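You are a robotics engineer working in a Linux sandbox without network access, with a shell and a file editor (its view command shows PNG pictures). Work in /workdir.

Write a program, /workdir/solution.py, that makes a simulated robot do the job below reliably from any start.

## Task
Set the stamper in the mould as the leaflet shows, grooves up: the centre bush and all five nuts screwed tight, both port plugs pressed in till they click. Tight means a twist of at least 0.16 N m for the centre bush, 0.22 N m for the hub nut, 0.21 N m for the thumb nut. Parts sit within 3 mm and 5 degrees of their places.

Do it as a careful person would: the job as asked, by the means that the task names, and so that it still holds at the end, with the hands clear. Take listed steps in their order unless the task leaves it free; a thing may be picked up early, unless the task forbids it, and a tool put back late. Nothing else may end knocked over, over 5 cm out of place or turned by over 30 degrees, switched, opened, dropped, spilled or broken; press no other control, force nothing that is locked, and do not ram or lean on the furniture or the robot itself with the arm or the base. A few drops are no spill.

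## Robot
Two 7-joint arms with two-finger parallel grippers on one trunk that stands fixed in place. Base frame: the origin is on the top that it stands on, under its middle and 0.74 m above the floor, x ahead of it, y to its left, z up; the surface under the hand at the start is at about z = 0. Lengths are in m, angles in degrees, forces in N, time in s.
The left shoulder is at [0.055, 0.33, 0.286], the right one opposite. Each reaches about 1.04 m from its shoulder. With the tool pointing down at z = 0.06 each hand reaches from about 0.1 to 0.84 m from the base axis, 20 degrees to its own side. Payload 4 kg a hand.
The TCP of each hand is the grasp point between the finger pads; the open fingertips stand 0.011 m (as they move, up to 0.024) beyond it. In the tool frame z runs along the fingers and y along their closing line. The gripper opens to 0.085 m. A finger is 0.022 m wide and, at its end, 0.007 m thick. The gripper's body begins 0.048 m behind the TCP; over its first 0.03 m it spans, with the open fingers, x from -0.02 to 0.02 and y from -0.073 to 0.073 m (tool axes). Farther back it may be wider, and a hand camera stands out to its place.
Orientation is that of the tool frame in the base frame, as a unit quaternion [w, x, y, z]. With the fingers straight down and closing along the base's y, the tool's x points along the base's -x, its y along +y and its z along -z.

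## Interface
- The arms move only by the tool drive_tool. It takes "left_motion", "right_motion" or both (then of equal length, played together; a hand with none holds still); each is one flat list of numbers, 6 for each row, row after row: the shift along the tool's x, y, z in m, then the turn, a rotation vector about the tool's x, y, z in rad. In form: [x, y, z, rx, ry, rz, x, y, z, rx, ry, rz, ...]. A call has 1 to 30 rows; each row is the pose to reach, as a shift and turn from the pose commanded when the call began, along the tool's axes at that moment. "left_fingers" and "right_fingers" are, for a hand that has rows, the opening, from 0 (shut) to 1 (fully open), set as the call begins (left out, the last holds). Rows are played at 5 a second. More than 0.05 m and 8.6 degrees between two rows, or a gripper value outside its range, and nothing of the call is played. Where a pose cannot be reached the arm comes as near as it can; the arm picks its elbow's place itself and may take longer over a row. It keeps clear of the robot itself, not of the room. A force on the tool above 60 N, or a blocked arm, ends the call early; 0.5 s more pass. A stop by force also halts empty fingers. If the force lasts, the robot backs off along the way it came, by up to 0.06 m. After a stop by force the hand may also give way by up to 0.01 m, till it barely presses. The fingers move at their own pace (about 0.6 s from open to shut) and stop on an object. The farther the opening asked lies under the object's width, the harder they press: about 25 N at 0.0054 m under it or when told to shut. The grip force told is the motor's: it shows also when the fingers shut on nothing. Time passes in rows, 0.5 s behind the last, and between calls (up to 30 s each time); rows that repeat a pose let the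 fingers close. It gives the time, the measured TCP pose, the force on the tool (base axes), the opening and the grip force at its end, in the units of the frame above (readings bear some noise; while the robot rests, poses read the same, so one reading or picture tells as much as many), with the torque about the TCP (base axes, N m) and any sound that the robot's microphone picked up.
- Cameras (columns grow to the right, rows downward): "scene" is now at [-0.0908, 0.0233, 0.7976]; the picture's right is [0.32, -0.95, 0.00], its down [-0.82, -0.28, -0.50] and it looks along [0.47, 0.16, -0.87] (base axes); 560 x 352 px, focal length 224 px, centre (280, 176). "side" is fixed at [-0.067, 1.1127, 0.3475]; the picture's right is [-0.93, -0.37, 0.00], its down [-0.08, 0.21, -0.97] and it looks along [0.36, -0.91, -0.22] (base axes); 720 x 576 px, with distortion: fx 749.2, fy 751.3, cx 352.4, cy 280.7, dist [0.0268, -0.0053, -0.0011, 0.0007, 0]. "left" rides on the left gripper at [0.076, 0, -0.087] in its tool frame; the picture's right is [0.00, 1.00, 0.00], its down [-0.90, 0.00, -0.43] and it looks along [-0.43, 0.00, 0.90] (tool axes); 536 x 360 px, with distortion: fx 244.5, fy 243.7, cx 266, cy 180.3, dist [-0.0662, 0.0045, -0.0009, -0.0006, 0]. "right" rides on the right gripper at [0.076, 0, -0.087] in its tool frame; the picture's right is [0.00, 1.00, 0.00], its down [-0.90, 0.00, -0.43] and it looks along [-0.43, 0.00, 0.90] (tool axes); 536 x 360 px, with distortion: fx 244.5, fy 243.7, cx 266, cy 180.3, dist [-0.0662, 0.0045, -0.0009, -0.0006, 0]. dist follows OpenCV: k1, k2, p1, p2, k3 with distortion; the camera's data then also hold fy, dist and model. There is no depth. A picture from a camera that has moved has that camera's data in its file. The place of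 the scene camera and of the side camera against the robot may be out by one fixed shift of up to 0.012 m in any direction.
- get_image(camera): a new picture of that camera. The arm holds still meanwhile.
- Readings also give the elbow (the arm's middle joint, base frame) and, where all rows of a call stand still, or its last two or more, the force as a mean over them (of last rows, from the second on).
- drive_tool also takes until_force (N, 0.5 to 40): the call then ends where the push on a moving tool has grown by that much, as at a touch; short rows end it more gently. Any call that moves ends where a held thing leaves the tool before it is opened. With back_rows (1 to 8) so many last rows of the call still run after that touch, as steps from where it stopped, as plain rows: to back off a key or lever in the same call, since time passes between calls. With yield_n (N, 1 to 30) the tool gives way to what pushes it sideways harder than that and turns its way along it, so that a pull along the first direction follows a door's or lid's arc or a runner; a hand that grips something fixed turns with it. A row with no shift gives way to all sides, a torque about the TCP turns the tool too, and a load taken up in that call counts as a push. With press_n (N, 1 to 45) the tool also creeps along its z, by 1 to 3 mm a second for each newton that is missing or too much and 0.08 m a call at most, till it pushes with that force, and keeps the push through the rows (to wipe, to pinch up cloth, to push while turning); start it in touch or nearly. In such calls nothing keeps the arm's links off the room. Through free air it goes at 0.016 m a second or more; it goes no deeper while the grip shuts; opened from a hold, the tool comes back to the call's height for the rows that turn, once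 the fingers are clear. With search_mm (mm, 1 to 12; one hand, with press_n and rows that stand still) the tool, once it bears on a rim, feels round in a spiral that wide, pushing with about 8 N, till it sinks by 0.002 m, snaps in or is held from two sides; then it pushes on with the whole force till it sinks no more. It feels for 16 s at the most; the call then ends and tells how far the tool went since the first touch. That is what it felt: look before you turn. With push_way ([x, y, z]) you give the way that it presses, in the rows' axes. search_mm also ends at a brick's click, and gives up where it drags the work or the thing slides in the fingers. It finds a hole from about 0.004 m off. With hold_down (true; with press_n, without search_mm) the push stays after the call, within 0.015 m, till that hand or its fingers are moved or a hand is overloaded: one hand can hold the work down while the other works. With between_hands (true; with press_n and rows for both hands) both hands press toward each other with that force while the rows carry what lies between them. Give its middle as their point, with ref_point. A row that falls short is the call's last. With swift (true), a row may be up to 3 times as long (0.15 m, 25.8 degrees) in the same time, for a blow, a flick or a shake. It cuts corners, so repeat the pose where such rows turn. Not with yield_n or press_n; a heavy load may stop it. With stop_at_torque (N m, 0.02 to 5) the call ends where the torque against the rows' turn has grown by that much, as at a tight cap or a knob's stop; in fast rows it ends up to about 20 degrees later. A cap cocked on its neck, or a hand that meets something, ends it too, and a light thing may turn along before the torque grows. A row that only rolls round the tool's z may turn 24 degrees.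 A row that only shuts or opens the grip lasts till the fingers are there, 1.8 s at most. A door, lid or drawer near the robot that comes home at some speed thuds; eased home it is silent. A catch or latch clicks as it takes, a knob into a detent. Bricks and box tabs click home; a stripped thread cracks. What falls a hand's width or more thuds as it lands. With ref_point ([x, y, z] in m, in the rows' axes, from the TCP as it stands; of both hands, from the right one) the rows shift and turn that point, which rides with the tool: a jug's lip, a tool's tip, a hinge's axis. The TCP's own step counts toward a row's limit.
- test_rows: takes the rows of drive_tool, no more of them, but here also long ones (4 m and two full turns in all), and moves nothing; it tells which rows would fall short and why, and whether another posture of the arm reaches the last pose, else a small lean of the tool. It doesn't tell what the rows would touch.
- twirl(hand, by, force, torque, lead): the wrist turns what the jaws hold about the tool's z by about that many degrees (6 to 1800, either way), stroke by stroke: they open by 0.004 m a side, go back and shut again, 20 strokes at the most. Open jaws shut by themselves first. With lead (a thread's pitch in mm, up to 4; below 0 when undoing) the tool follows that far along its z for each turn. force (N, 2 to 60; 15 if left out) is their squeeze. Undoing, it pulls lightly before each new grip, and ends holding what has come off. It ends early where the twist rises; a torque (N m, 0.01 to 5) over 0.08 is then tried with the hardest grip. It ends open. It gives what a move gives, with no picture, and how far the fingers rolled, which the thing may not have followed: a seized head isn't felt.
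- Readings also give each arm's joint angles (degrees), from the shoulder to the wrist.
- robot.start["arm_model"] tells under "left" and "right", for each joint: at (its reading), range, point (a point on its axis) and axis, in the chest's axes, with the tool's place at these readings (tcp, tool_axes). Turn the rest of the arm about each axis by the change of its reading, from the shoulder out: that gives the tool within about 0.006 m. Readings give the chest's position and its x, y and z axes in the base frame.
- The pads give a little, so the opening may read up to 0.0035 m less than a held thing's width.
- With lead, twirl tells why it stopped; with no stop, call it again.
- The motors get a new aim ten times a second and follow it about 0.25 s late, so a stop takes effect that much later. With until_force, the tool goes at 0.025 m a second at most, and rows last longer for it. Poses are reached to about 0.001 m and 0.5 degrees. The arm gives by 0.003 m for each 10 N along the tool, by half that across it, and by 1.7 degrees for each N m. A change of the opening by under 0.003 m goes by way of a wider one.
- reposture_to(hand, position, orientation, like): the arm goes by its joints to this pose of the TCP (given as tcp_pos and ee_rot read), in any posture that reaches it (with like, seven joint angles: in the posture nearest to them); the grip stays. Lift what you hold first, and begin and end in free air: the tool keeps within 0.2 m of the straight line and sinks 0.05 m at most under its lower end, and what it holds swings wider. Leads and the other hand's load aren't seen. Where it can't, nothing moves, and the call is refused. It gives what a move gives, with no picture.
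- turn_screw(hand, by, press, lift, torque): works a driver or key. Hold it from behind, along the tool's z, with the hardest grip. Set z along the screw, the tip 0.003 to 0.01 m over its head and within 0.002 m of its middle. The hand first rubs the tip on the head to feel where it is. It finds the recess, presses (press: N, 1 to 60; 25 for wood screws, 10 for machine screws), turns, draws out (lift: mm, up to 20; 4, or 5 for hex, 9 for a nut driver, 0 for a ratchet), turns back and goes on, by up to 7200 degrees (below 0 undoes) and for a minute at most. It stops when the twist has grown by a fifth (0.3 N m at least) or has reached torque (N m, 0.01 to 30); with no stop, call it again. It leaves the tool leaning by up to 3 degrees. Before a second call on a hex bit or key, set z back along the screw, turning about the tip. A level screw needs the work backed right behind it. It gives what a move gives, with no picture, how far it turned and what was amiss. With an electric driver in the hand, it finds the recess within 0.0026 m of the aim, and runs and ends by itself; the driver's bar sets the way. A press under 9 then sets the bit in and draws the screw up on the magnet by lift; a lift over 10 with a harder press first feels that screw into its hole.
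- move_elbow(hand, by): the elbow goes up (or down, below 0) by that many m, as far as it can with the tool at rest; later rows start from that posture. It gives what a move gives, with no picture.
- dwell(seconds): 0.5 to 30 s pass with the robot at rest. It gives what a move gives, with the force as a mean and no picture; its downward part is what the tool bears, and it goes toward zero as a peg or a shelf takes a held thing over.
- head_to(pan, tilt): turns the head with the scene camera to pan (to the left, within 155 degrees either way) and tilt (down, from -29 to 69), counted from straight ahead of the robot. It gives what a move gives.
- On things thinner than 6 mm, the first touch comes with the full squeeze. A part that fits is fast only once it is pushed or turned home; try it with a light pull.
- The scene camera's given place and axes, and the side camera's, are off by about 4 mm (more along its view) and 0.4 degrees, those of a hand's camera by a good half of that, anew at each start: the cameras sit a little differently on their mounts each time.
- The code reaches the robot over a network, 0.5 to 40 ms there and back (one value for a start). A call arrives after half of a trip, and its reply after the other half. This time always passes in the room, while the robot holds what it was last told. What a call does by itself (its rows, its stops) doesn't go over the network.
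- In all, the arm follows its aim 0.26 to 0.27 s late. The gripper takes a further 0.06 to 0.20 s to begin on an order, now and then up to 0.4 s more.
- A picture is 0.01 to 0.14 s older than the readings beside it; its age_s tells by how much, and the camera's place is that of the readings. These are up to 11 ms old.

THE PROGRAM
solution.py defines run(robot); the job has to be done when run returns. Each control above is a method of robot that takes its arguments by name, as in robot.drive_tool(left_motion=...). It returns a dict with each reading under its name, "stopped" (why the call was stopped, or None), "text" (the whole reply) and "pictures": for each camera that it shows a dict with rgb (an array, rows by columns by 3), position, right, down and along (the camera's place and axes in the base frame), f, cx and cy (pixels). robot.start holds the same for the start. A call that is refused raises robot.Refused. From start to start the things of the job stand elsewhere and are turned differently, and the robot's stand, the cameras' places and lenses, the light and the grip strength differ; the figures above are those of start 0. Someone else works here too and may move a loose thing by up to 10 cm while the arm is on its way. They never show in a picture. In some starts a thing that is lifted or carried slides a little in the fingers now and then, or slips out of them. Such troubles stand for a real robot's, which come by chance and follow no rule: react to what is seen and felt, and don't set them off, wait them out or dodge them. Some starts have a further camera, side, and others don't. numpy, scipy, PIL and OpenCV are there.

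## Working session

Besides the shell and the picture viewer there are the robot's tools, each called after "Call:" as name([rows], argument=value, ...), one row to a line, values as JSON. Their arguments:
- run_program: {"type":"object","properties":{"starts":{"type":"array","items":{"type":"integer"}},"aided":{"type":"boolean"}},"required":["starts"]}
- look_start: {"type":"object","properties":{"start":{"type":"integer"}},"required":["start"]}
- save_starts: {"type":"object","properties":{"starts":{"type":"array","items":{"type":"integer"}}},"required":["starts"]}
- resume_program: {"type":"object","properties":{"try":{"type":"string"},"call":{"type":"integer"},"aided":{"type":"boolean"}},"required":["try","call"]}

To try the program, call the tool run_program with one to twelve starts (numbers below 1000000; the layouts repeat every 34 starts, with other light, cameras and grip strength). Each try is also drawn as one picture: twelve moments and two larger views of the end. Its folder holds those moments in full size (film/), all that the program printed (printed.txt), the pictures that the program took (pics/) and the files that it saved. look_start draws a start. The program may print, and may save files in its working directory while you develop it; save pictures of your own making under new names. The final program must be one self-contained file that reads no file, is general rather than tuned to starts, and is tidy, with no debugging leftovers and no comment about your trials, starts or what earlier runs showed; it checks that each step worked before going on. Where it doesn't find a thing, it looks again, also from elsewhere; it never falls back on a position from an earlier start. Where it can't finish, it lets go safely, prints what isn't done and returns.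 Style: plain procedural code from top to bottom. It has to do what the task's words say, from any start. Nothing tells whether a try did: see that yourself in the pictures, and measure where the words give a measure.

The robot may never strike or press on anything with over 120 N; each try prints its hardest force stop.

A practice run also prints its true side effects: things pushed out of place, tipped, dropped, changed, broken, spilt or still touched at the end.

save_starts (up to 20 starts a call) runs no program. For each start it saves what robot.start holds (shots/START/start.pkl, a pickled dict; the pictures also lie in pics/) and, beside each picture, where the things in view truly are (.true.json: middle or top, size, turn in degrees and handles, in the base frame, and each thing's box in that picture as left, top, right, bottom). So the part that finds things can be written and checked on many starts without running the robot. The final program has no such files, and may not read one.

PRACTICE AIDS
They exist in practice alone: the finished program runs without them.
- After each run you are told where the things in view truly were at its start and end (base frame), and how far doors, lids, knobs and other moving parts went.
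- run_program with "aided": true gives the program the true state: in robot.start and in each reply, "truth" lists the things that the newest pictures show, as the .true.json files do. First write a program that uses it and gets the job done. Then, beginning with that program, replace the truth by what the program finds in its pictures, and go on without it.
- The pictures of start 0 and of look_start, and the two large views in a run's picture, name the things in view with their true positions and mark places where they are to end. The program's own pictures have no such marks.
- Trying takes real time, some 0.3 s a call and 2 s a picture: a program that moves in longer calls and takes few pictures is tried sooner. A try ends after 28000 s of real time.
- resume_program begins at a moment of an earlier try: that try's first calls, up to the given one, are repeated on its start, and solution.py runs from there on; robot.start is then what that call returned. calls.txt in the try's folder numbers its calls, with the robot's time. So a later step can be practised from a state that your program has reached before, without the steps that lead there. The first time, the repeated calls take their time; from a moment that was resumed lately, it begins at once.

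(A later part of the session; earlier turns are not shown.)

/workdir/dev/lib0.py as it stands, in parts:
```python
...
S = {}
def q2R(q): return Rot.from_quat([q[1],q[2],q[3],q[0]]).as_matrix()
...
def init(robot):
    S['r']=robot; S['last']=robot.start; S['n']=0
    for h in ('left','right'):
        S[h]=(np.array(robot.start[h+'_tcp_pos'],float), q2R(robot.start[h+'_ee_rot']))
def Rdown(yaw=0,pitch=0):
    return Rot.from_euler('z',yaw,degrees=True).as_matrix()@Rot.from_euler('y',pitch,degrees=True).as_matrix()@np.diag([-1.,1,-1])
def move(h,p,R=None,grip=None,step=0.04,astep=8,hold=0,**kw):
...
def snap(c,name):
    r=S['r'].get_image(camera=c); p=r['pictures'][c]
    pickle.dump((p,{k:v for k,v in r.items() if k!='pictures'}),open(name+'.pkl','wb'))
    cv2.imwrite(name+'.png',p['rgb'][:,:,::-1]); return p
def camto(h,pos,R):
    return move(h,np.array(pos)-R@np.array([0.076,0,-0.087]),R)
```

```bash
cd /workdir; ls runs runs/003_start1 runs/003_start1/*/; cut -c1-400 runs/003_start1/printed.txt | head -50; cat runs/003_start1/calls.txt | cut -c1-200
cat > dev/mont.py <<'E'
import sys
from PIL import Image
# usage: mont.py out cols scale files...
out,cols,sc=sys.argv[1],int(sys.argv[2]),float(sys.argv[3]); fs=sys.argv[4:]
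ims=[Image.open(f).convert('RGB') for f in fs]
w,h=int(max(i.width for i in ims)*sc),int(max(i.height for i in ims)*sc)
W=Image.new('RGB',(w*cols,h*((len(ims)+cols-1)//cols)))
for k,i in enumerate(ims): W.paste(i.resize((int(i.width*sc),int(i.height*sc)),Image.LANCZOS),(w*(k%cols),h*(k//cols)))
W.save(out)
E
d=runs/003_start1; python3 dev/mont.py /tmp/m.png 3 1 $(find $d -name '[ab][0-9].png' | sort)
```

```text
runs:
003_start1

runs/003_start1:
a0.pkl
a0.png
a1.pkl
a1.png
a2.pkl
a2.png
b0.pkl
b0.png
b1.pkl
b1.png
b2.pkl
b2.png
b3.pkl
b3.png
calls.txt
film
film.png
pics
printed.txt
solution.py

runs/003_start1/film/:
00_0s.png
01_0s.png
02_0s.png
03_5s.png
04_5s.png
05_5s.png
06_5s.png
07_5s.png
08_5s.png
09_9s.png
10_9s.png
11_9s.png

runs/003_start1/pics/:
000_left.json
000_left.png
000_right.json
000_right.png
000_scene.json
000_scene.png
000_side.json
000_side.png
002_right.json
002_right.png
003_right.json
003_right.png
005_right.json
005_right.png
007_right.json
007_right.png
010_right.json
010_right.png
012_right.json
012_right.png
014_right.json
014_right.png
016_right.json
016_right.png
['stopped', 'text', 'clock', 'left_tcp_pos', 'left_ee_rot', 'left_wrist_force', 'left_moment', 'left_finger_gap', 'left_grip_force', 'left_joint angles', 'left_elbow', 'right_tcp_pos', 'right_ee_rot', 'right_wrist_force', 'right_moment', 'right_finger_gap', 'right_grip_force', 'right_joint angles', 'right_elbow', 'chest position', 'chest axes', 'head pan, tilt', 'truth', 'pictures', 'arm_model']
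[{'name': 'guide pillar', 'centre': [0.259, 0.482, 0.053], 'size': [0.022, 0.021, 0.09], 'yaw': 81.0, 'tilt': 0, 'foot_top_z': [0.008, 0.098]}, {'name': 'guide pillar', 'centre': [0.249, 0.423, 0.053], 'size': [0.022, 0.021, 0.09], 'yaw': 81.0, 'tilt': 0, 'foot_top_z': [0.008, 0.098]}, {'name': 'nickel stamper', 'centre': [0.421, 0.343, 0.051], 'size': [0.2, 0.2, 0.013], 'yaw': 87.0, 'tilt': 0, 'f
0.9042341709136963 clock: 1.0
left_tcp_pos: [0.3917, 0.4894, 0.369]
left_ee_rot: [0.0, 0.0, 1.0, 0.0]
left_wrist_force: [-0.8, 0.3, -0.1]
left_moment: [-0.01, 0.0, 0.0]
left_finger_gap: 0.0855
left_grip_force: 0.1
left_joint angles: [1.7, 7.6, 32.5, 87.9, -4.1, 85.7, -149.2]
left_elbow: [0.1219, 0.3355, 0.7035]
right_tcp_pos: [0.3283, 0.0306, 0.3298]
right_ee_rot: [0.001, 0.0, 1.0, -0.001]
right_wrist_force: [-0.9, -0.6, -0.1]
right_moment: [-0.06, 0.01, 0.04]
right_finger_gap: 0.0852
right_grip_force: 0.0
right_joint angles: [52.1, 19.3, -1.7, 78.8, 0.7, 82.0, 126.2]
right_elbow: [0.1467, -0.2238, 0.6832]
right joints allow a turn about the tool's z of: [350.0, -50.0]
chest position: [0.0002, -0.0, 0.2857]
chest axes: [[1.0, 0.0, 0.0], [0.0, 1.0, 0.0], [0.0, 0.0, 1.0]]
head pan, tilt: [1.5, 60.8] ['stopped', 'text', 'clock', 'left_tcp_pos', 'left_ee_rot', 'left_wrist_force', 'left_moment', 'left_finger_gap', 'left_grip_force', 'left_joint angles', 'left_elbow', 'right_tcp_pos', 'right_ee_rot', 'right_wrist_force', 'right_moment', 'right_finger_gap', 'right_grip_force', 'right_joint angles', 'right_elbow', "right joints allow a turn about the tool's z of", 'chest
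0.5047621726989746 taken ['stopped', 'text', 'taken', 'truth', 'pictures']
clock: 9.0
left_tcp_pos: [0.3918, 0.4894, 0.369]
left_ee_rot: [0.0, 0.0, 1.0, 0.0]
left_wrist_force: [1.0, 0.3, -0.4]
left_moment: [-0.01, -0.01, 0.04]
left_finger_gap: 0.0855
left_grip_force: 0.0
left_joint angles: [1.7, 7.6, 32.5, 87.9, -4.1, 85.7, -149.2]
left_elbow: [0.1219, 0.3355, 0.7035]
right_tcp_pos: [0.3307, 0.0299, 0.1407]
right_ee_rot: [0.002, 0.001, 1.0, 0.001]
right_wrist_force: [-0.1, 0.6, -0.2]
right_moment: [-0.04, 0.0, 0.0]
right_finger_gap: 0.0852
right_grip_force: 0.1
right_joint angles: [50.4, 29.7, -3.6, 100.1, 2.4, 50.0, 124.8]
right_elbow: [0.1985, -0.1743, 0.6514]
right joints allow a turn about the tool's z of: [360.0, -110.0]
chest position: [0.0002, -0.0, 0.2857]
chest axes: [[1.0, 0.0, 0.0], [0.0, 1.0, 0.0], [0.0, 0.0, 1.0]]
head pan, tilt: [1.5, 60.8]
[{'name': 'guide pillar', 'centre': [0.259, 0.482, 0.053], 'size': [0.022, 0.021, 0.09], 'yaw': 81.0, 'tilt': 0, 'foot_top_z': [0.008, 0.098]}, {'name': 'guide pillar', 'centre': [0.249, 0.423, 0.053], 'size': [0.022, 0.021, 0.09], 'yaw': 81.0, 'tilt': 0, 'foot_top_z': [0.008, 0.098]}, {'name': 'nickel stamper', 'centre': [0.421, 0.343, 0.051], 'size': [0.2, 0.2, 0.013], 'yaw': 87.0, 'tilt': 0, 'f
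1 1.0 s drive_tool
2 1.0 s get_image
3 1.0 s get_image
4 2.3 s drive_tool
5 2.3 s get_image
6 3.5 s drive_tool
7 3.5 s get_image
8 5.4 s drive_tool
9 5.4 s get_image
10 6.5 s drive_tool
11 6.5 s get_image
12 7.9 s drive_tool
13 7.9 s get_image
14 9.0 s drive_tool
15 9.0 s get_image
```

View /tmp/m.png

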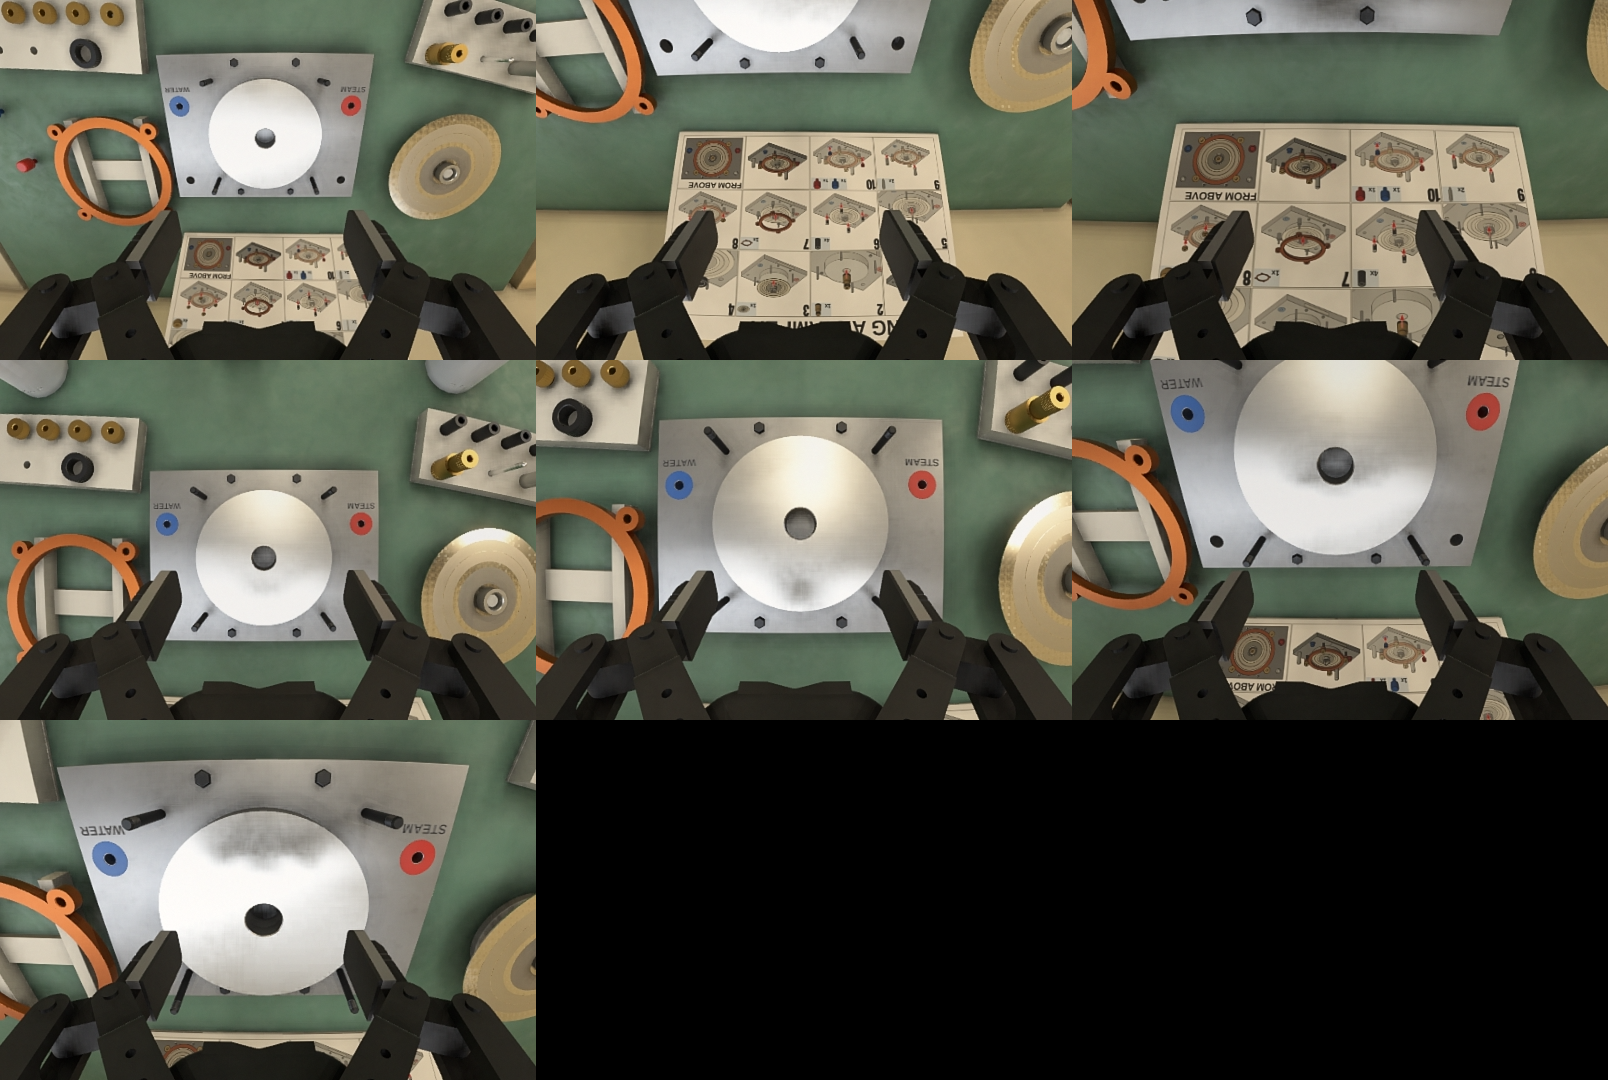

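```bash
cd /workdir; cat > dev/geo.py <<'E'
import numpy as np, cv2, pickle, json
def load(f):
    if f.endswith('.pkl'):
        return pickle.load(open(f,'rb'))[0]
    p=json.load(open(f.replace('.png','.json'))); p={k:(np.array(v) if isinstance(v,list) else v) for k,v in p.items()}
    p['rgb']=cv2.imread(f)[:,:,::-1].copy(); return p
def KD(p): return np.array([[p['f'],0,p['cx']],[0,p.get('fy',p['f']),p['cy']],[0,0,1.]]), np.array(p.get('dist',np.zeros(5)),float)
def Rc(p): return np.array([p['right'],p['down'],p['along']]).T
def ray(p,uv):
    K,D=KD(p); n=cv2.undistortPoints(np.array(uv,float).reshape(-1,1,2),K,D).reshape(-1,2)
    d=np.c_[n,np.ones(len(n))]@Rc(p).T; return d/np.linalg.norm(d,axis=1)[:,None]
def onz(p,uv,z):
    d=ray(p,uv); return p['position']+d*((z-p['position'][2])/d[:,2])[:,None]
def proj(p,X):
    K,D=KD(p); c=(np.array(X,float).reshape(-1,3)-p['position'])@Rc(p)
    return cv2.projectPoints(c,np.zeros(3),np.zeros(3),K,D)[0].reshape(-1,2)
def tri(obs):
    A=np.zeros((3,3));b=np.zeros(3)
    for p,uv in obs:
        d=ray(p,uv)[0]; M=np.eye(3)-np.outer(d,d); A+=M; b+=M@p['position']
    X=np.linalg.solve(A,b); return X,[np.round(proj(p,X)[0]-uv,1) for p,uv in obs]
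E
cat > /tmp/a.py <<'E'
import sys; sys.path.insert(0,'dev')
from geo import *
d='runs/003_start1/'
a1,a2=load(d+'a1.pkl'),load(d+'a2.pkl'); sc=load(d+'pics/000_scene.png')
print(tri([(a1,(679-536,131)),(a2,(1176-1072,123))]))
print(tri([(a1,(938-536,134)),(a2,(1520-1072,127))]))
print(tri([(a1,(846-536,281)),(a2,(1402-1072,328))]))
print(onz(sc,[(768-560,117),(890-560,120)],0.005))
E
python3 /tmp/a.py
```

```text
(array([ 0.57864223, -0.1470492 , -0.00126076]), [array([-0. ,  0.2]), array([ 0. , -0.3])])
(array([0.58064414, 0.27056517, 0.00463209]), [array([0. , 0.1]), array([ 0. , -0.2])])
(array([0.70631209, 0.11451963, 0.18765308]), [array([ 0.5, -0.2]), array([-0.7,  0.3])])
[[ 0.58483423  0.27321179  0.005     ]
 [ 0.58272514 -0.15501698  0.005     ]]
```

```bash
cd /workdir; cat dev/lib0.py > solution.py; cat >> solution.py <<'E'
def run(robot):
    init(robot)
    for i,s in enumerate([0.255,0.17,0.095]):
        ys=[0.21,0.11,0.01,-0.09]
        for j in (range(4) if i%2==0 else range(3,-1,-1)):
            c=np.array([0.58+0.56*s,ys[j],0.829*s])+0.14*np.array([-0.829,0,0.56])
            camto('right',c,Rdown(0,-38)); snap('right',f'a{i}{j}')
    move('right',[0.33,-0.1,0.3],Rdown(0,0))
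    move('left',[0.42,0.343,0.16],Rdown(0,0)); snap('left','b0')
    move('left',[0.44,0.343,0.11],Rdown(0,0)); snap('left','b1')
    move('left',[0.30,0.36,0.17],Rdown(0,0)); snap('left','b2')
    move('left',[0.26,0.38,0.16],Rdown(-90,0)); snap('left','b3')
    move('right',[0.43,-0.42,0.2],Rdown(0,0)); move('right',[0.43,-0.43,0.08],Rdown(0,0)); snap('right','b4')
    move('right',[0.43,-0.43,0.09],Rdown(0,-30)); snap('right','b5')
    move('right',[0.43,-0.42,0.2],Rdown(0,0)); move('right',[0.43,-0.243,0.12],Rdown(0,0)); snap('right','b6')
    move('right',[0.25,-0.22,0.12],Rdown(0,0)); snap('right','b7')
E
```

```text
(no output)
```

Call:
run_program(starts=[1])

```text
start 1: the program ran to its end; ended at 45 s after 43 calls; force stops 0; side effects: none; picture: runs/004_start1/film.png
truly, at the start (base frame, m): guide pillar middle [0.259, 0.482, 0.053], turned 81.0 degrees; guide pillar middle [0.249, 0.423, 0.053], turned 81.0 degrees; nickel stamper middle [0.421, 0.343, 0.051], turned 87.0 degrees; centre pin middle [0.239, 0.364, 0.042], turned 81.0 degrees; clamp ring middle [0.433, -0.243, 0.031], turned -90.0 degrees; spacer sleeve middle [0.201, 0.441, 0.042], turned 81.0 degrees; spacer sleeve middle [0.193, 0.391, 0.042], turned 81.0 degrees; spacer sleeve middle [0.185, 0.342, 0.042], turned 81.0 degrees; spacer sleeve middle [0.177, 0.293, 0.042], turned 81.0 degrees; centre bush middle [0.236, 0.283, 0.053], turned -11.0 degrees; hub nut middle [0.233, -0.234, 0.033], turned 85.0 degrees; thumb nut middle [0.186, -0.18, 0.034], turned 85.0 degrees; thumb nut middle [0.181, -0.23, 0.034], turned 85.0 degrees; thumb nut middle [0.177, -0.279, 0.034], turned 85.0 degrees; thumb nut middle [0.173, -0.329, 0.034], turned 85.0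 degrees; red port plug middle [0.414, -0.421, 0.017], turned -57.0 degrees
truly, at the end (base frame, m): guide pillar middle [0.259, 0.482, 0.053], turned 81.0 degrees; guide pillar middle [0.249, 0.423, 0.053], turned 81.0 degrees; nickel stamper middle [0.421, 0.343, 0.051], turned 87.0 degrees; centre pin middle [0.239, 0.364, 0.042], turned 81.0 degrees; clamp ring middle [0.433, -0.243, 0.031], turned -90.0 degrees; spacer sleeve middle [0.201, 0.441, 0.042], turned 81.0 degrees; spacer sleeve middle [0.193, 0.391, 0.042], turned 81.0 degrees; spacer sleeve middle [0.185, 0.342, 0.042], turned 81.0 degrees; spacer sleeve middle [0.177, 0.293, 0.042], turned 81.0 degrees; centre bush middle [0.236, 0.283, 0.053], turned -11.0 degrees; hub nut middle [0.233, -0.234, 0.033], turned 85.0 degrees; thumb nut middle [0.186, -0.18, 0.034], turned 85.0 degrees; thumb nut middle [0.181, -0.23, 0.034], turned 85.0 degrees; thumb nut middle [0.177, -0.279, 0.034], turned 85.0 degrees; thumb nut middle [0.173, -0.329, 0.034], turned 85.0 degrees; red port plug middle [0.414, -0.421, 0.017], turned -57.0 degrees
```

```bash
cd /workdir; cat > /tmp/a.py <<'E'
import sys; sys.path.insert(0,'dev')
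from geo import *
d='runs/004_start1/'
rows=[]
for i,s0 in enumerate([0.232,0.142,0.052]):
    row=[]
    for j,y0 in enumerate([0.212,0.111,0.01,-0.091]):
        p=load(d+f'a{i}{j}.pkl')
        u,v=np.meshgrid(np.linspace(0.056,-0.056,470),np.linspace(0.052,-0.052,436))
        X=np.stack([0.58+0.56*(s0+v),y0+u,0.829*(s0+v)],-1)
        m=proj(p,X).reshape(436,470,2).astype(np.float32)
        row.append(cv2.remap(p['rgb'],m[...,0],m[...,1],cv2.INTER_CUBIC))
    rows.append(np.hstack(row))
cv2.imwrite('dev/leaflet.png',np.vstack(rows)[:,:,::-1])
E
python3 /tmp/a.py; python3 dev/mont.py /tmp/m.png 3 1.2 runs/004_start1/b?.png
```

```text
(no output)
```

View /workdir/dev/leaflet.png

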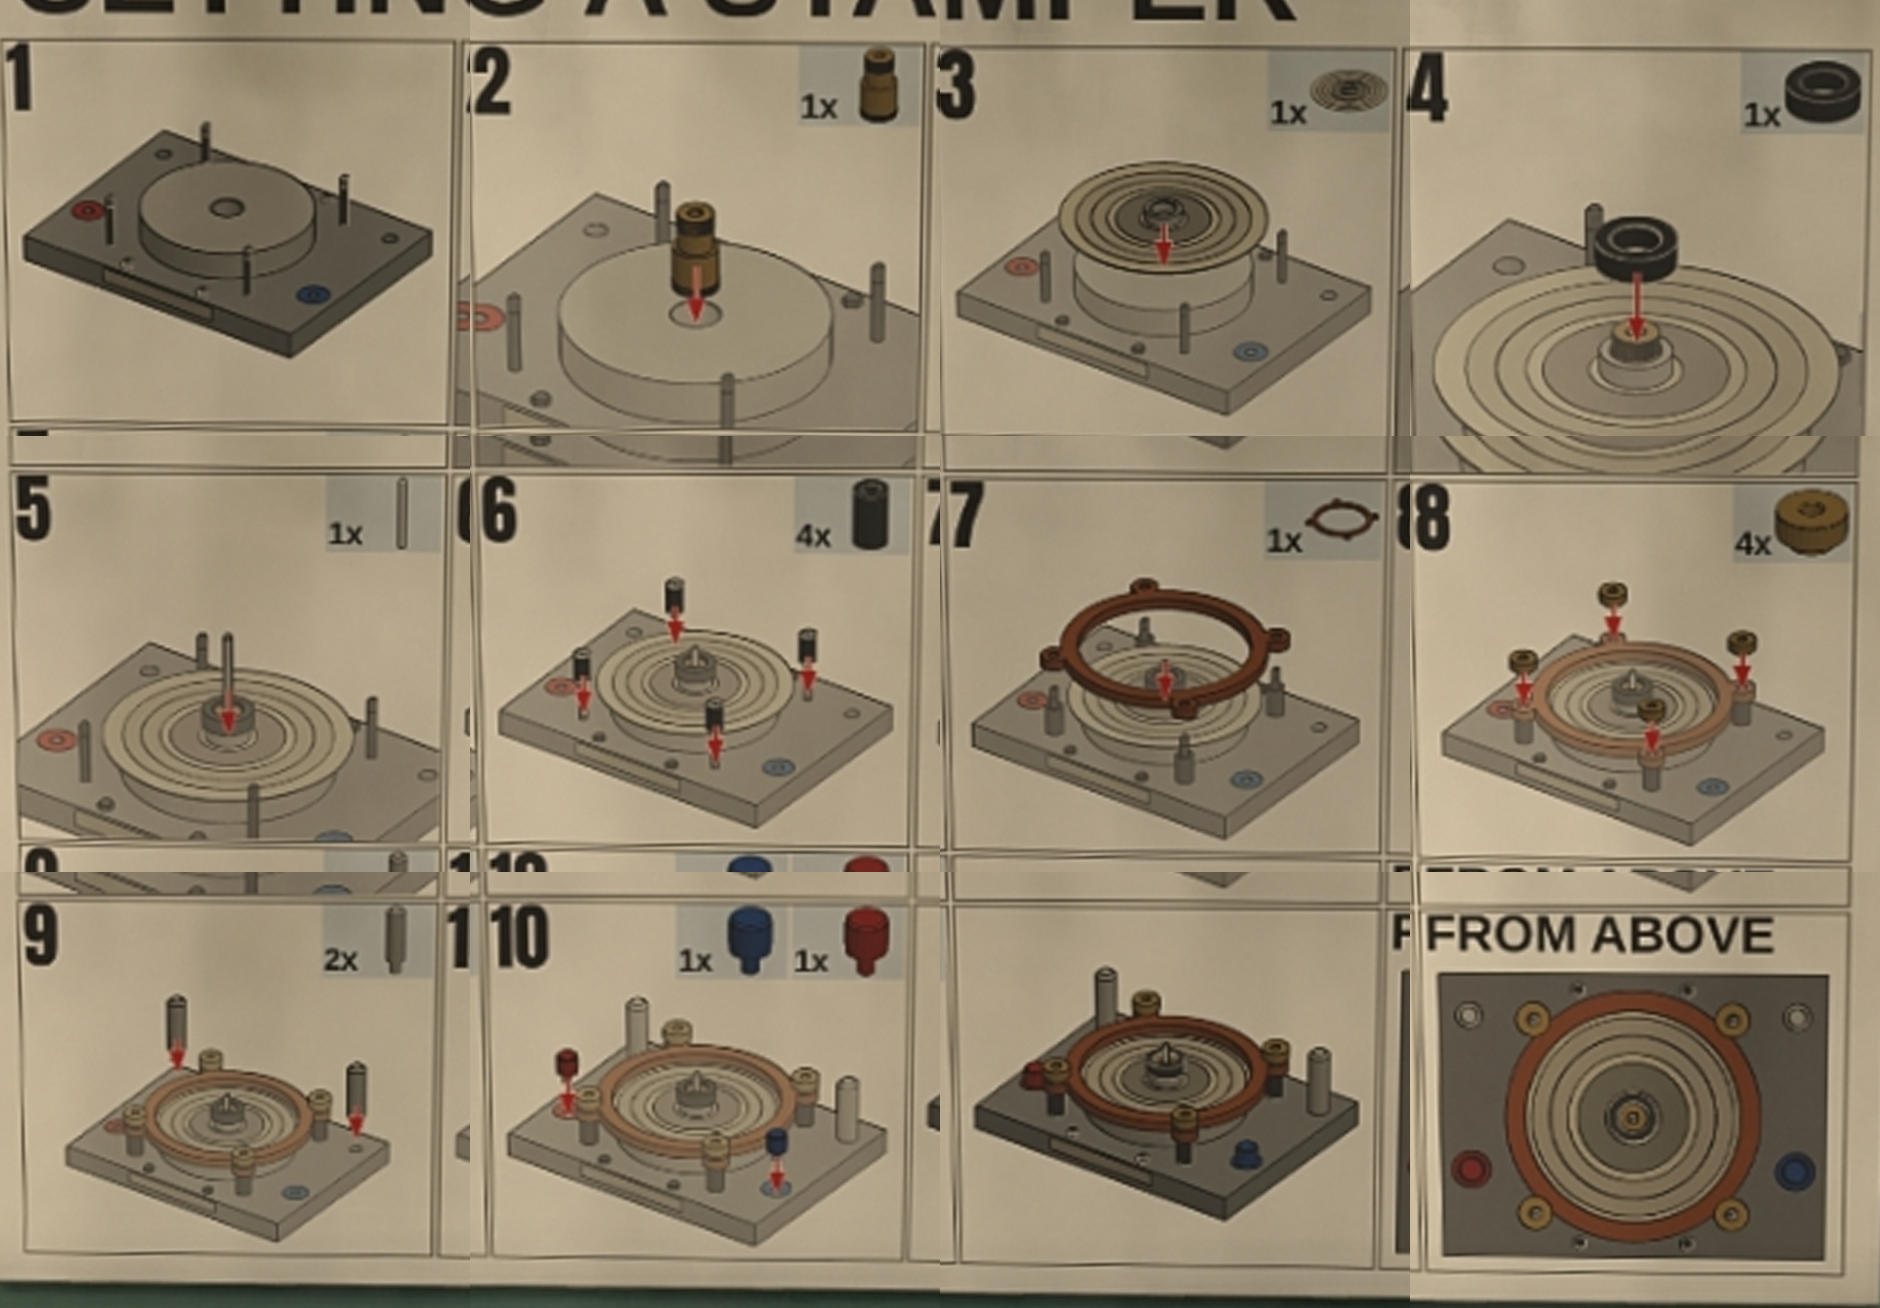

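View /tmp/m.png

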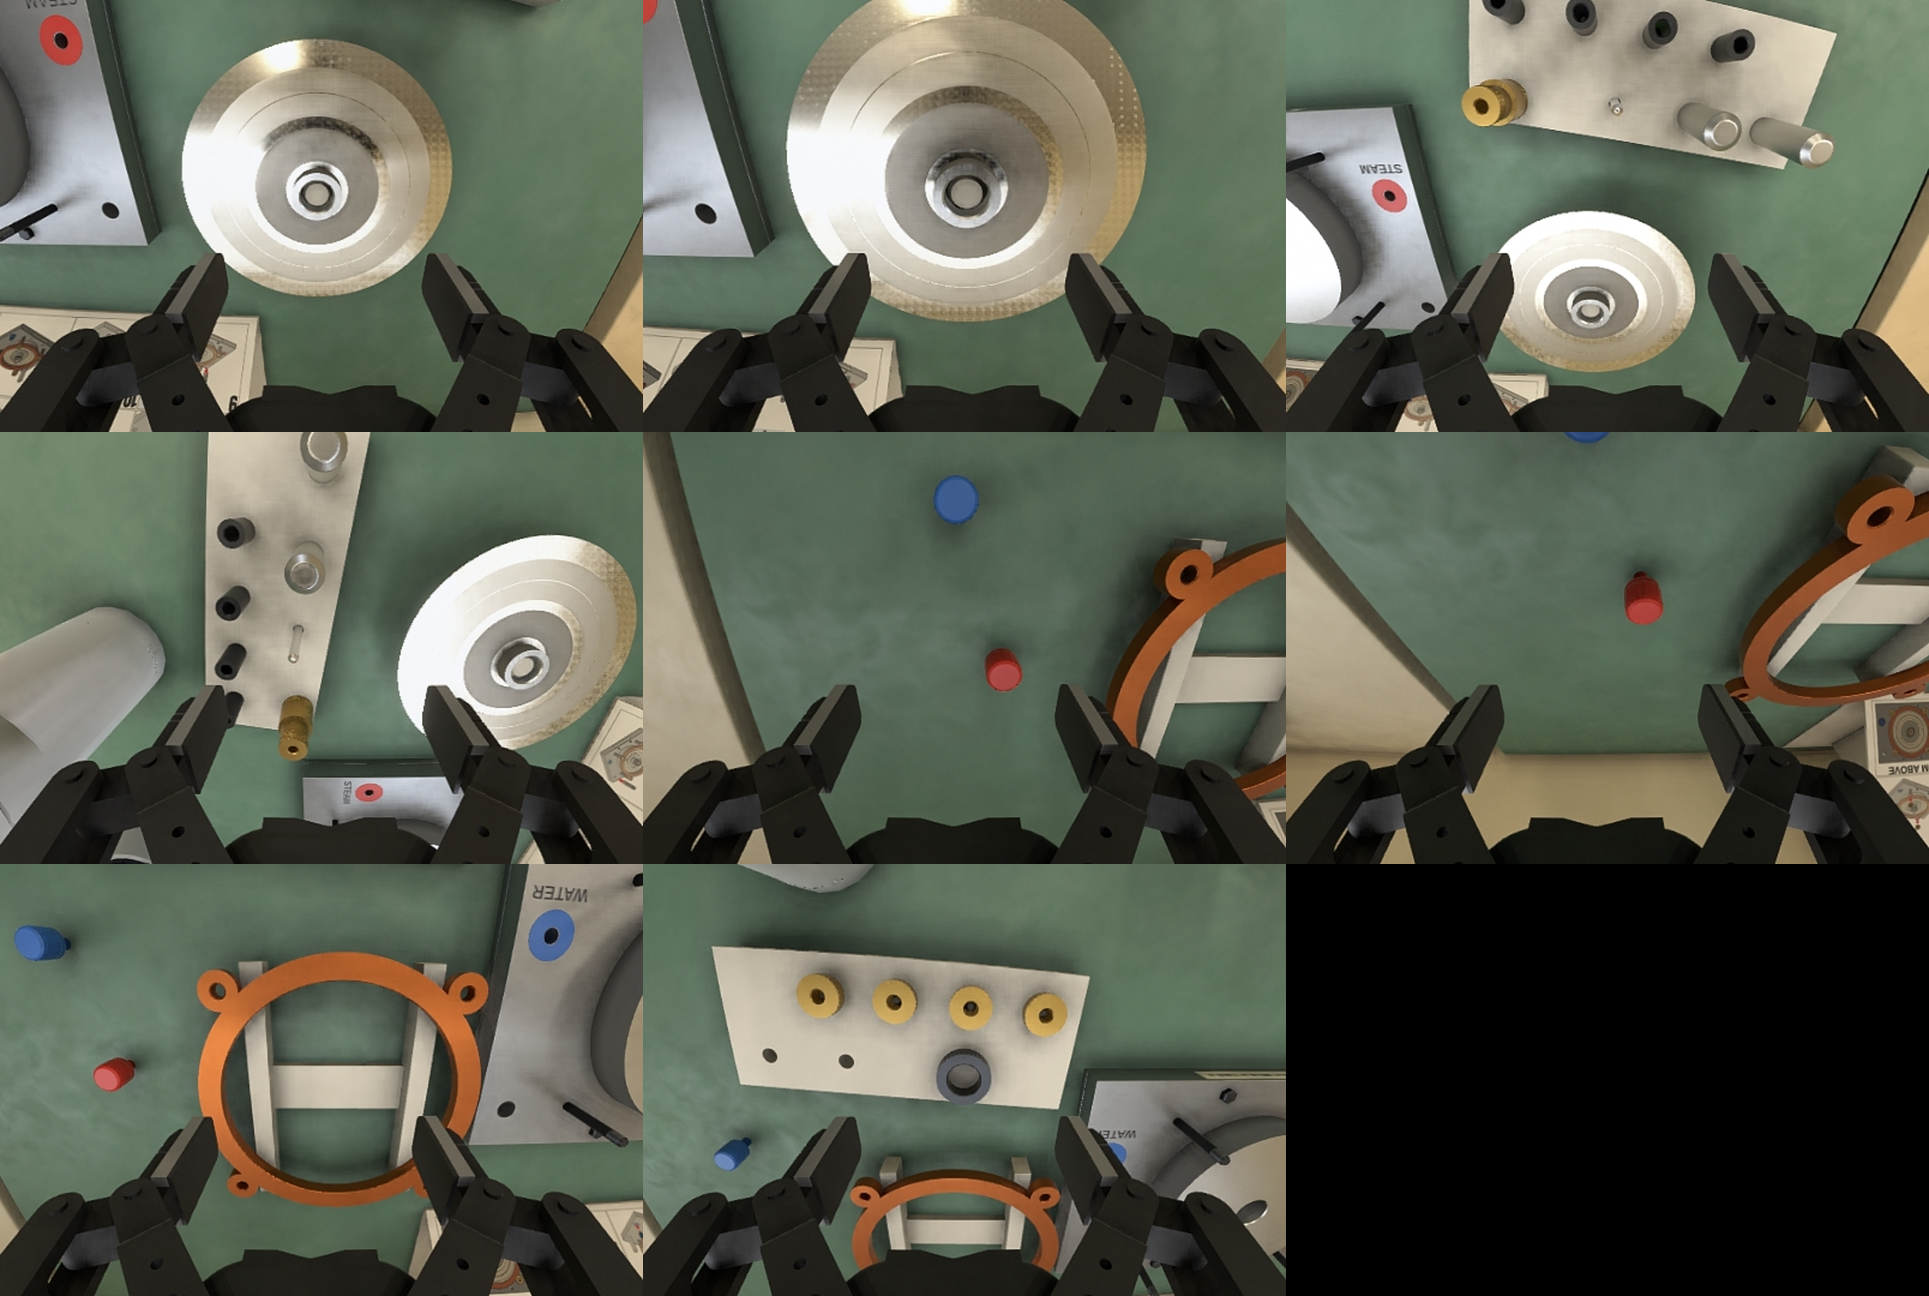

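```bash
cd /workdir
cat >> dev/lib0.py <<'E'
SH={'left':np.array([0.06,0.33]),'right':np.array([0.06,-0.33])}
def ori(az,lean=0):
    return Rot.from_euler('ZY',[az,-lean],degrees=True).as_matrix()@np.diag([1.,-1,-1])
def wrap(a): return (a+180)%360-180
def azl(R):
    az=np.degrees(np.arctan2(R[0,1],-R[1,1])); return az,np.degrees(np.arctan2(R[2,0],-R[2,2]))
def polar(h,p,R):
    w=p-0.31*R[:,2]; d=w[:2]-SH[h]; a=np.degrees(np.arctan2(d[1],d[0])); az,l=azl(R)
    return np.array([np.hypot(*d),a,p[2],wrap(az-a),l])
def unpolar(h,c):
    R=ori(c[1]+c[3],c[4]); a=np.radians(c[1])
    return np.r_[SH[h]+c[0]*np.array([np.cos(a),np.sin(a)])+0.31*R[:2,2],c[2]],R
def rows_of(h,poses):
    pa,Ra=S[h]; rows=[]
    for pp,RR in poses: rows+=list(Ra.T@(pp-pa))+list(Rot.from_matrix(Ra.T@RR).as_rotvec())
    return [float(x) for x in rows]
def play(h,poses,grip=None,**kw):
    while poses:
        part,poses=poses[:30],poses[30:]
        a={h+'_motion':rows_of(h,part)}
        if grip is not None: a[h+'_fingers']=float(grip/0.085)
        r=S['r'].drive_tool(**a,**kw); S['last']=r; S[h]=part[-1]
        if r['stopped']:
            print('STOP',r['stopped']); S[h]=(np.array(r[h+'_tcp_pos']),q2R(r[h+'_ee_rot'])); break
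    return r
def arc(h,p,R,grip=None):
    p=np.array(p,float); a,b=polar(h,*S[h]),polar(h,p,R)
    for n in range(1,200):
        P=[S[h]]+[unpolar(h,a+(b-a)*k/n) for k in range(1,n+1)]
        if all(np.linalg.norm(x[0]-y[0])<0.045 and Rot.from_matrix(x[1].T@y[1]).magnitude()<0.145 for x,y in zip(P,P[1:])): break
    return play(h,P[1:]+[(p,R)],grip)
def brief(h,r):
    return ' '.join(f"{k}={r.get(h+'_'+k)}" for k in ['tcp_pos','wrist_force','moment','finger_gap','grip_force'])+f" t={r.get('clock')}"
def extra(r):
    return [l for l in r['text'].split('\n') if not l.startswith(('left_','right_','chest','head pan','clock','left joints','right joints'))]
E
cat dev/lib0.py > solution.py; cat >> solution.py <<'E'
def run(robot):
    init(robot)
    T={t['name']:t for t in robot.start['truth']}
    m=(np.array(T['nickel stamper']['centre'])+T['clamp ring']['centre'])/2; m[0]=0.385
    park={'left':([0.2,0.66,0.3],ori(170)),'right':([0.2,-0.66,0.3],ori(-170))}
    for h in park: arc(h,*park[h])
    snap('scene','scene')
    for h in park:
        d=m[:2]-SH[h]; a=np.degrees(np.arctan2(d[1],d[0]))
        k=0
        for psi,z,lean in [(-135,0.17,0),(-90,0.25,0),(-45,0.17,25),(0,0.15,0),(0,0.22,25),(45,0.17,0),(90,0.2,30),(135,0.15,0)][::1 if h=='left' else -1]:
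            R=ori(a+psi,lean); look=ori(a+psi,lean-35)[:,2]
            cam=np.array([m[0],m[1],0.04])-look*(z+0.06)/-look[2]
            p=cam-R@np.array([0.076,0,-0.087])
            r=arc(h,p,R); print(h,psi,np.round((np.array(r[h+'_tcp_pos'])-p)*1000,1),r[h+'_joint angles'],extra(r),list(r['pictures']))
            r=robot.dwell(seconds=0.5); print('   ',np.round((np.array(r[h+'_tcp_pos'])-p)*1000,1))
            pic=snap(h,f'{h}{k}'); k+=1
            Rt=q2R(r[h+'_ee_rot']); print('   ',np.round(Rt.T@(pic['position']-r[h+'_tcp_pos'])*1000,1),np.round(Rot.from_matrix(R.T@Rt).as_rotvec(degrees=True),2))
            if k==4: snap('side',f'side{h}')
        r=robot.test_rows(**{h+'_motion':rows_of(h,[(np.array([0.3,0.0,0.2]),R),(np.array([0.15,0.33,0.05]),R),(np.array([0.3,0.0,0.2]),R),(np.array([0.15,-0.33,0.05]),R),(np.array([0.9,0.0,0.2]),R)])})
        print({k:v for k,v in r.items() if k not in('truth','text')})
        arc(h,*park[h])
E
```

```text
(no output)
```

Call:
run_program(starts=[1,19], aided=true)

```text
start 1: the program ran to its end; ended at 85 s after 60 calls; force stops 0; side effects: none; picture: runs/005_start1/film.png
truly, at the start (base frame, m): guide pillar middle [0.259, 0.482, 0.053], turned 81.0 degrees; guide pillar middle [0.249, 0.423, 0.053], turned 81.0 degrees; nickel stamper middle [0.421, 0.343, 0.051], turned 87.0 degrees; centre pin middle [0.239, 0.364, 0.042], turned 81.0 degrees; clamp ring middle [0.433, -0.243, 0.031], turned -90.0 degrees; spacer sleeve middle [0.201, 0.441, 0.042], turned 81.0 degrees; spacer sleeve middle [0.193, 0.391, 0.042], turned 81.0 degrees; spacer sleeve middle [0.185, 0.342, 0.042], turned 81.0 degrees; spacer sleeve middle [0.177, 0.293, 0.042], turned 81.0 degrees; centre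 bush middle [0.236, 0.283, 0.053], turned -11.0 degrees; hub nut middle [0.233, -0.234, 0.033], turned 85.0 degrees; thumb nut middle [0.186, -0.18, 0.034], turned 85.0 degrees; thumb nut middle [0.181, -0.23, 0.034], turned 85.0 degrees; thumb nut middle [0.177, -0.279, 0.034], turned 85.0 degrees; thumb nut middle [0.173, -0.329, 0.034], turned 85.0 degrees; red port plug middle [0.414, -0.421, 0.017], turned -57.0 degrees
truly, at the end (base frame, m): guide pillar middle [0.259, 0.482, 0.053], turned 81.0 degrees; guide pillar middle [0.249, 0.423, 0.053], turned 81.0 degrees; nickel stamper middle [0.421, 0.343, 0.051], turned 87.0 degrees; centre pin middle [0.239, 0.364, 0.042], turned 81.0 degrees; clamp ring middle [0.433, -0.243, 0.031], turned -90.0 degrees; spacer sleeve middle [0.201, 0.441, 0.042], turned 81.0 degrees; spacer sleeve middle [0.193, 0.391, 0.042], turned 81.0 degrees; spacer sleeve middle [0.185, 0.342, 0.042], turned 81.0 degrees; spacer sleeve middle [0.177, 0.293, 0.042], turned 81.0 degrees; centre bush middle [0.236, 0.283, 0.053], turned -11.0 degrees; hub nut middle [0.233, -0.234, 0.033], turned 85.0 degrees; thumb nut middle [0.186, -0.18, 0.034], turned 85.0 degrees; thumb nut middle [0.181, -0.23, 0.034], turned 85.0 degrees; thumb nut middle [0.177, -0.279, 0.034], turned 85.0 degrees; thumb nut middle [0.173, -0.329, 0.034], turned 85.0 degrees; red port plug middle [0.414, -0.421, 0.017], turned -57.0 degrees
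32.1, 87.1, 13.5, 71.9, 59.6] [] []
    [0.1 1.5 0.8]
    [ 75.7  -0.6 -87.2] [ 0.1   0.05 -0.03]
left -45 [ 1.8  3.4 -0.5] [0.7, 24.9, -33.2, 117.8, -15.7, 27.5, 69.2] [] []
    [ 1.8  3.2 -0.3]
    [ 76.3  -0.3 -87.1] [-0.05 -0.07  0.09]
left 0 [-0.1  1.5 -0.2] [43.2, 33.3, 4.1, 88.3, -2.4, 58.6, 2.2] [] []
    [-0.1  1.6 -0.2]
    [ 76.4   0.1 -86.9] [ 0.21 -0.08 -0.04]
left 0 [ 0.5  0.2 -0.8] [42.8, 11.1, 2.9, 120.9, -2.5, 23.0, 2.7] [] []
    [ 0.6  0.1 -1.1]
    [ 76.1   0.1 -86.9] [-0.18 -0.04 -0.17]
left 45 [ 0.7  0.7 -0.8] [42.9, 31.4, 14.8, 88.5, -8.8, 61.0, -30.0] [] []
    [ 0.4  0.6 -0.6]
    [ 76.5   0.7 -87. ] [-0.24  0.22  0.13]
left 90 [-1.1  0.4  3.3] [88.9, 34.1, 43.3, 99.9, 8.1, 59.0, -103.6] [] []
    [-1.   0.4  3.1]
    [ 75.9   0.7 -86.6] [-0.23 -0.12  0.15]
left 135 [1.2 0.1 1.3] [65.4, 24.0, 43.9, 111.9, -20.9, 52.2, -105.4] [] []
    [ 1.1 -0.   1.3]
    [ 75.4   0.9 -86.9] [-0.08  0.08 -0.2 ]
{'stopped': None, 'left hand would fall short': 'row 2, 3, 4, 5 (row 2: joint 4 at its end (1 is at the shoulder); short by 0.166 m and 0.0 degrees; no clear posture reaches the last pose from here)', 'pictures': {}}
right 135 [ 0.1 -1.5 -1.3] [48.0, 28.7, -11.2, 97.9, 6.9, 54.1, 122.7] [] []
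    [ 0.4 -1.7 -1. ]
    [ 75.6  -0.8 -86.8] [ 0.12 -0.11 -0.01]
right 90 [ 0.3  0.8 -0.6] [26.2, 38.3, -10.5, 83.7, -24.1, 68.6, 115.6] [] []
    [ 0.   0.9 -0.5]
    [ 75.2  -0.1 -87. ] [ 0.17 -0.16 -0.06]
right 45 [ 0.2 -0.5 -0.3] [63.0, 40.2, 14.3, 72.1, -9.8, 68.8, 45.9] [] []
    [ 0.5 -0.7 -0.4]
    [ 75.3   0.  -86.7] [-0.01  0.16  0.16]
right 0 [-1.9 -1.8  1. ] [67.5, 19.4, 23.6, 109.9, -18.7, 28.2, 17.1] [] []
    [-1.8 -1.8  0.7]
    [ 75.2   0.5 -86.9] [-0.11  0.03  0.14]
right 0 [-0.7 -2.1  0.9] [62.4, 43.1, 25.1, 72.3, -17.9, 68.4, 12.6] [] []
    [-1.1 -2.1  0.7]
    [ 75.4   0.8 -86.9] [-0.26  0.01  0.17]
right -45 [-1.  -0.5 -0.8] [96.1, 35.3, 52.2, 107.9, -16.2, 32.1, -37.0] [] []
    [-0.9 -0.5 -0.8]
    [ 75.7   1.  -86.6] [-0.07 -0.04  0.1 ]
right -90 [-1.7  1.8  1.5] [62.7, 37.1, 54.0, 74.6, -29.6, 82.5, -51.3] [] []
    [-1.9  2.   1.4]
    [ 75.8   0.6 -86.8] [ 0.11 -0.04 -0.15]
right -135 [-0.4 -0.1  1. ] [83.2, 38.5, 67.7, 99.5, -38.3, 68.6, -90.5] [] []
    [-0.2 -0.1  0.9]
    [ 76.4  -0.4 -86.8] [ 0.08 -0.08  0.  ]
{'stopped': None, 'right hand would fall short': "row 2, 3, 4, 5 (row 2: the arm would meet the robot's body; short by 0.059 m and 0.0 degrees; no clear posture reaches the last pose from here)", 'pictures': {}}

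start 19: the program ran to its end; ended at 87 s after 60 calls; force stops 0; side effects: none; picture: runs/005_start19/film.png
truly, at the start (base frame, m): guide pillar middle [0.22, 0.416, 0.053], turned 91.0 degrees; guide pillar middle [0.221, 0.356, 0.053], turned 91.0 degrees; nickel stamper middle [0.414, 0.301, 0.051], turned 111.0 degrees; centre pin middle [0.223, 0.296, 0.042], turned 91.0 degrees; clamp ring middle [0.443, -0.29, 0.031], turned -84.0 degrees; spacer sleeve middle [0.171, 0.365, 0.042], turned 91.0 degrees; spacer sleeve middle [0.172, 0.315, 0.042], turned 91.0 degrees; spacer sleeve middle [0.173, 0.265, 0.042], turned 91.0 degrees; spacer sleeve middle [0.174, 0.215, 0.042], turned 91.0 degrees; centre bush middle [0.226, 0.226, 0.053], turned 91.0 degrees; hub nut middle [0.272, -0.271, 0.033], turned -157.0 degrees; thumb nut middle [0.218, -0.266, 0.034], turned 85.0 degrees; thumb nut middle [0.214, -0.316, 0.034], turned 85.0 degrees; thumb nut middle [0.21, -0.366, 0.034], turned 85.0 degrees; thumb nut middle [0.206, -0.416, 0.034], turned 85.0 degrees; red port plug middle [0.132, -0.099, 0.017], turned 99.0 degrees
truly, at the end (base frame, m): guide pillar middle [0.22, 0.416, 0.053], turned 91.0 degrees; guide pillar middle [0.221, 0.356, 0.053], turned 91.0 degrees; nickel stamper middle [0.414, 0.301, 0.051], turned 111.0 degrees; centre pin middle [0.223, 0.296, 0.042], turned 91.0 degrees; clamp ring middle [0.443, -0.29, 0.031], turned -84.0 degrees; spacer sleeve middle [0.171, 0.365, 0.042], turned 91.0 degrees; spacer sleeve middle [0.172, 0.315, 0.042], turned 91.0 degrees; spacer sleeve middle [0.173, 0.265, 0.042], turned 91.0 degrees; spacer sleeve middle [0.174, 0.215, 0.042], turned 91.0 degrees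; centre bush middle [0.226, 0.226, 0.053], turned 91.0 degrees; hub nut middle [0.272, -0.271, 0.033], turned -157.0 degrees; thumb nut middle [0.218, -0.266, 0.034], turned 85.0 degrees; thumb nut middle [0.214, -0.316, 0.034], turned 85.0 degrees; thumb nut middle [0.21, -0.366, 0.034], turned 85.0 degrees; thumb nut middle [0.206, -0.416, 0.034], turned 85.0 degrees; red port plug middle [0.132, -0.099, 0.017], turned 99.0 degrees
.0, 28.0, -27.2, 81.1, 13.0, 74.0, 61.9] [] []
    [-0.3  0.   0.2]
    [ 75.4  -0.  -87. ] [ 0.04 -0.11  0.02]
left -45 [0.5 0.2 1.4] [10.5, 27.0, -28.8, 112.4, -15.5, 30.0, 67.6] [] []
    [0.5 0.  1.5]
    [ 75.8  -0.4 -87.4] [-0.12 -0.09  0.1 ]
left 0 [0.2 0.4 0.3] [48.1, 36.8, 5.5, 81.6, -3.4, 61.5, 2.6] [] []
    [0.2 0.7 0.2]
    [ 75.8  -0.3 -87.1] [ 0.19  0.17 -0.18]
left 0 [0.1 0.6 0.3] [48.5, 14.5, 4.5, 115.8, -2.9, 24.9, 3.0] [] []
    [ 0.2  0.6 -0.2]
    [ 75.8  -0.4 -86.7] [ 0.12 -0.18  0.11]
left 45 [ 0.3 -0.4 -0.7] [48.1, 35.3, 16.6, 81.8, -10.4, 64.3, -30.1] [] []
    [ 0.2 -0.8 -0.3]
    [ 75.9  -0.5 -87.1] [-0.11  0.23 -0.07]
left 90 [-0.5  0.6  0.2] [91.5, 38.4, 45.4, 94.3, 4.0, 60.5, -99.3] [] []
    [-0.4  0.6  0. ]
    [ 76.4  -0.2 -86.5] [-0.15  0.05 -0.05]
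left 135 [0.4 1.  0.6] [69.6, 28.0, 45.2, 106.8, -23.9, 55.0, -103.7] [] []
    [0.4 0.8 0.5]
    [ 76.1   0.9 -86.9] [-0.24  0.08  0.13]
{'stopped': None, 'left hand would fall short': 'row 2, 3, 4, 5 (row 2: joint 4, 7 at its end (1 is at the shoulder); short by 0.15 m and 0.0 degrees; no clear posture reaches the last pose from here)', 'pictures': {}}
right 135 [-1.5 -0.8  1. ] [54.2, 24.2, 1.8, 104.3, -0.6, 51.6, 128.9] [] []
    [-1.3 -1.   1.1]
    [ 74.9   0.  -86.8] [ 0.23 -0.11 -0.12]
right 90 [-0.3 -1.  -0.5] [30.0, 33.8, 3.9, 91.3, -32.5, 69.4, 125.2] [] []
    [-0.5 -0.9 -0.4]
    [ 75.1   0.8 -87.1] [ 0.13 -0.14 -0.17]
right 45 [ 0.8 -1.6 -0.4] [67.7, 37.0, 26.7, 80.7, -17.0, 66.0, 52.0] [] []
    [ 0.8 -1.5 -0.3]
    [ 76.1   0.5 -86.8] [-0.24  0.08  0.1 ]
right 0 [-0.1 -0.5  1. ] [75.4, 17.0, 37.6, 115.7, -27.6, 27.8, 26.7] [] []
    [-0.1 -0.2  1. ]
    [ 75.8   0.1 -86.8] [ 0.27  0.2  -0.12]
right 0 [-1.1  0.3 -0.2] [66.8, 41.4, 37.4, 80.6, -25.7, 66.7, 19.7] [] []
    [-0.9  0.4  0.5]
    [ 76.    0.2 -86.9] [-0.15  0.06  0.01]
right -45 [-0.3  0.3  0.7] [101.3, 36.4, 63.7, 113.5, -27.1, 32.6, -26.1] [] []
    [-0.1  0.4  0.6]
    [ 76.    0.1 -86.7] [-0.07 -0.18 -0.04]
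right -90 [-0.3 -1.   0. ] [66.1, 37.6, 67.3, 82.2, -34.8, 82.8, -42.8] [] []
    [-0.5 -0.7  0.2]
    [ 76.1  -0.5 -86.8] [ 0.21 -0.09 -0.4 ]
right -135 [ 0.1 -0.8  0.6] [86.2, 41.9, 80.5, 105.9, -44.0, 71.7, -81.2] [] []
    [ 0.3 -0.8  0.7]
    [ 75.7  -0.7 -86.9] [ 0.24 -0.08 -0.06]
{'stopped': None, 'right hand would fall short': "row 2, 3, 4, 5 (row 2: the arm would meet the robot's body; short by 0.061 m and 0.0 degrees; no clear posture reaches the last pose from here)", 'pictures': {}}
```

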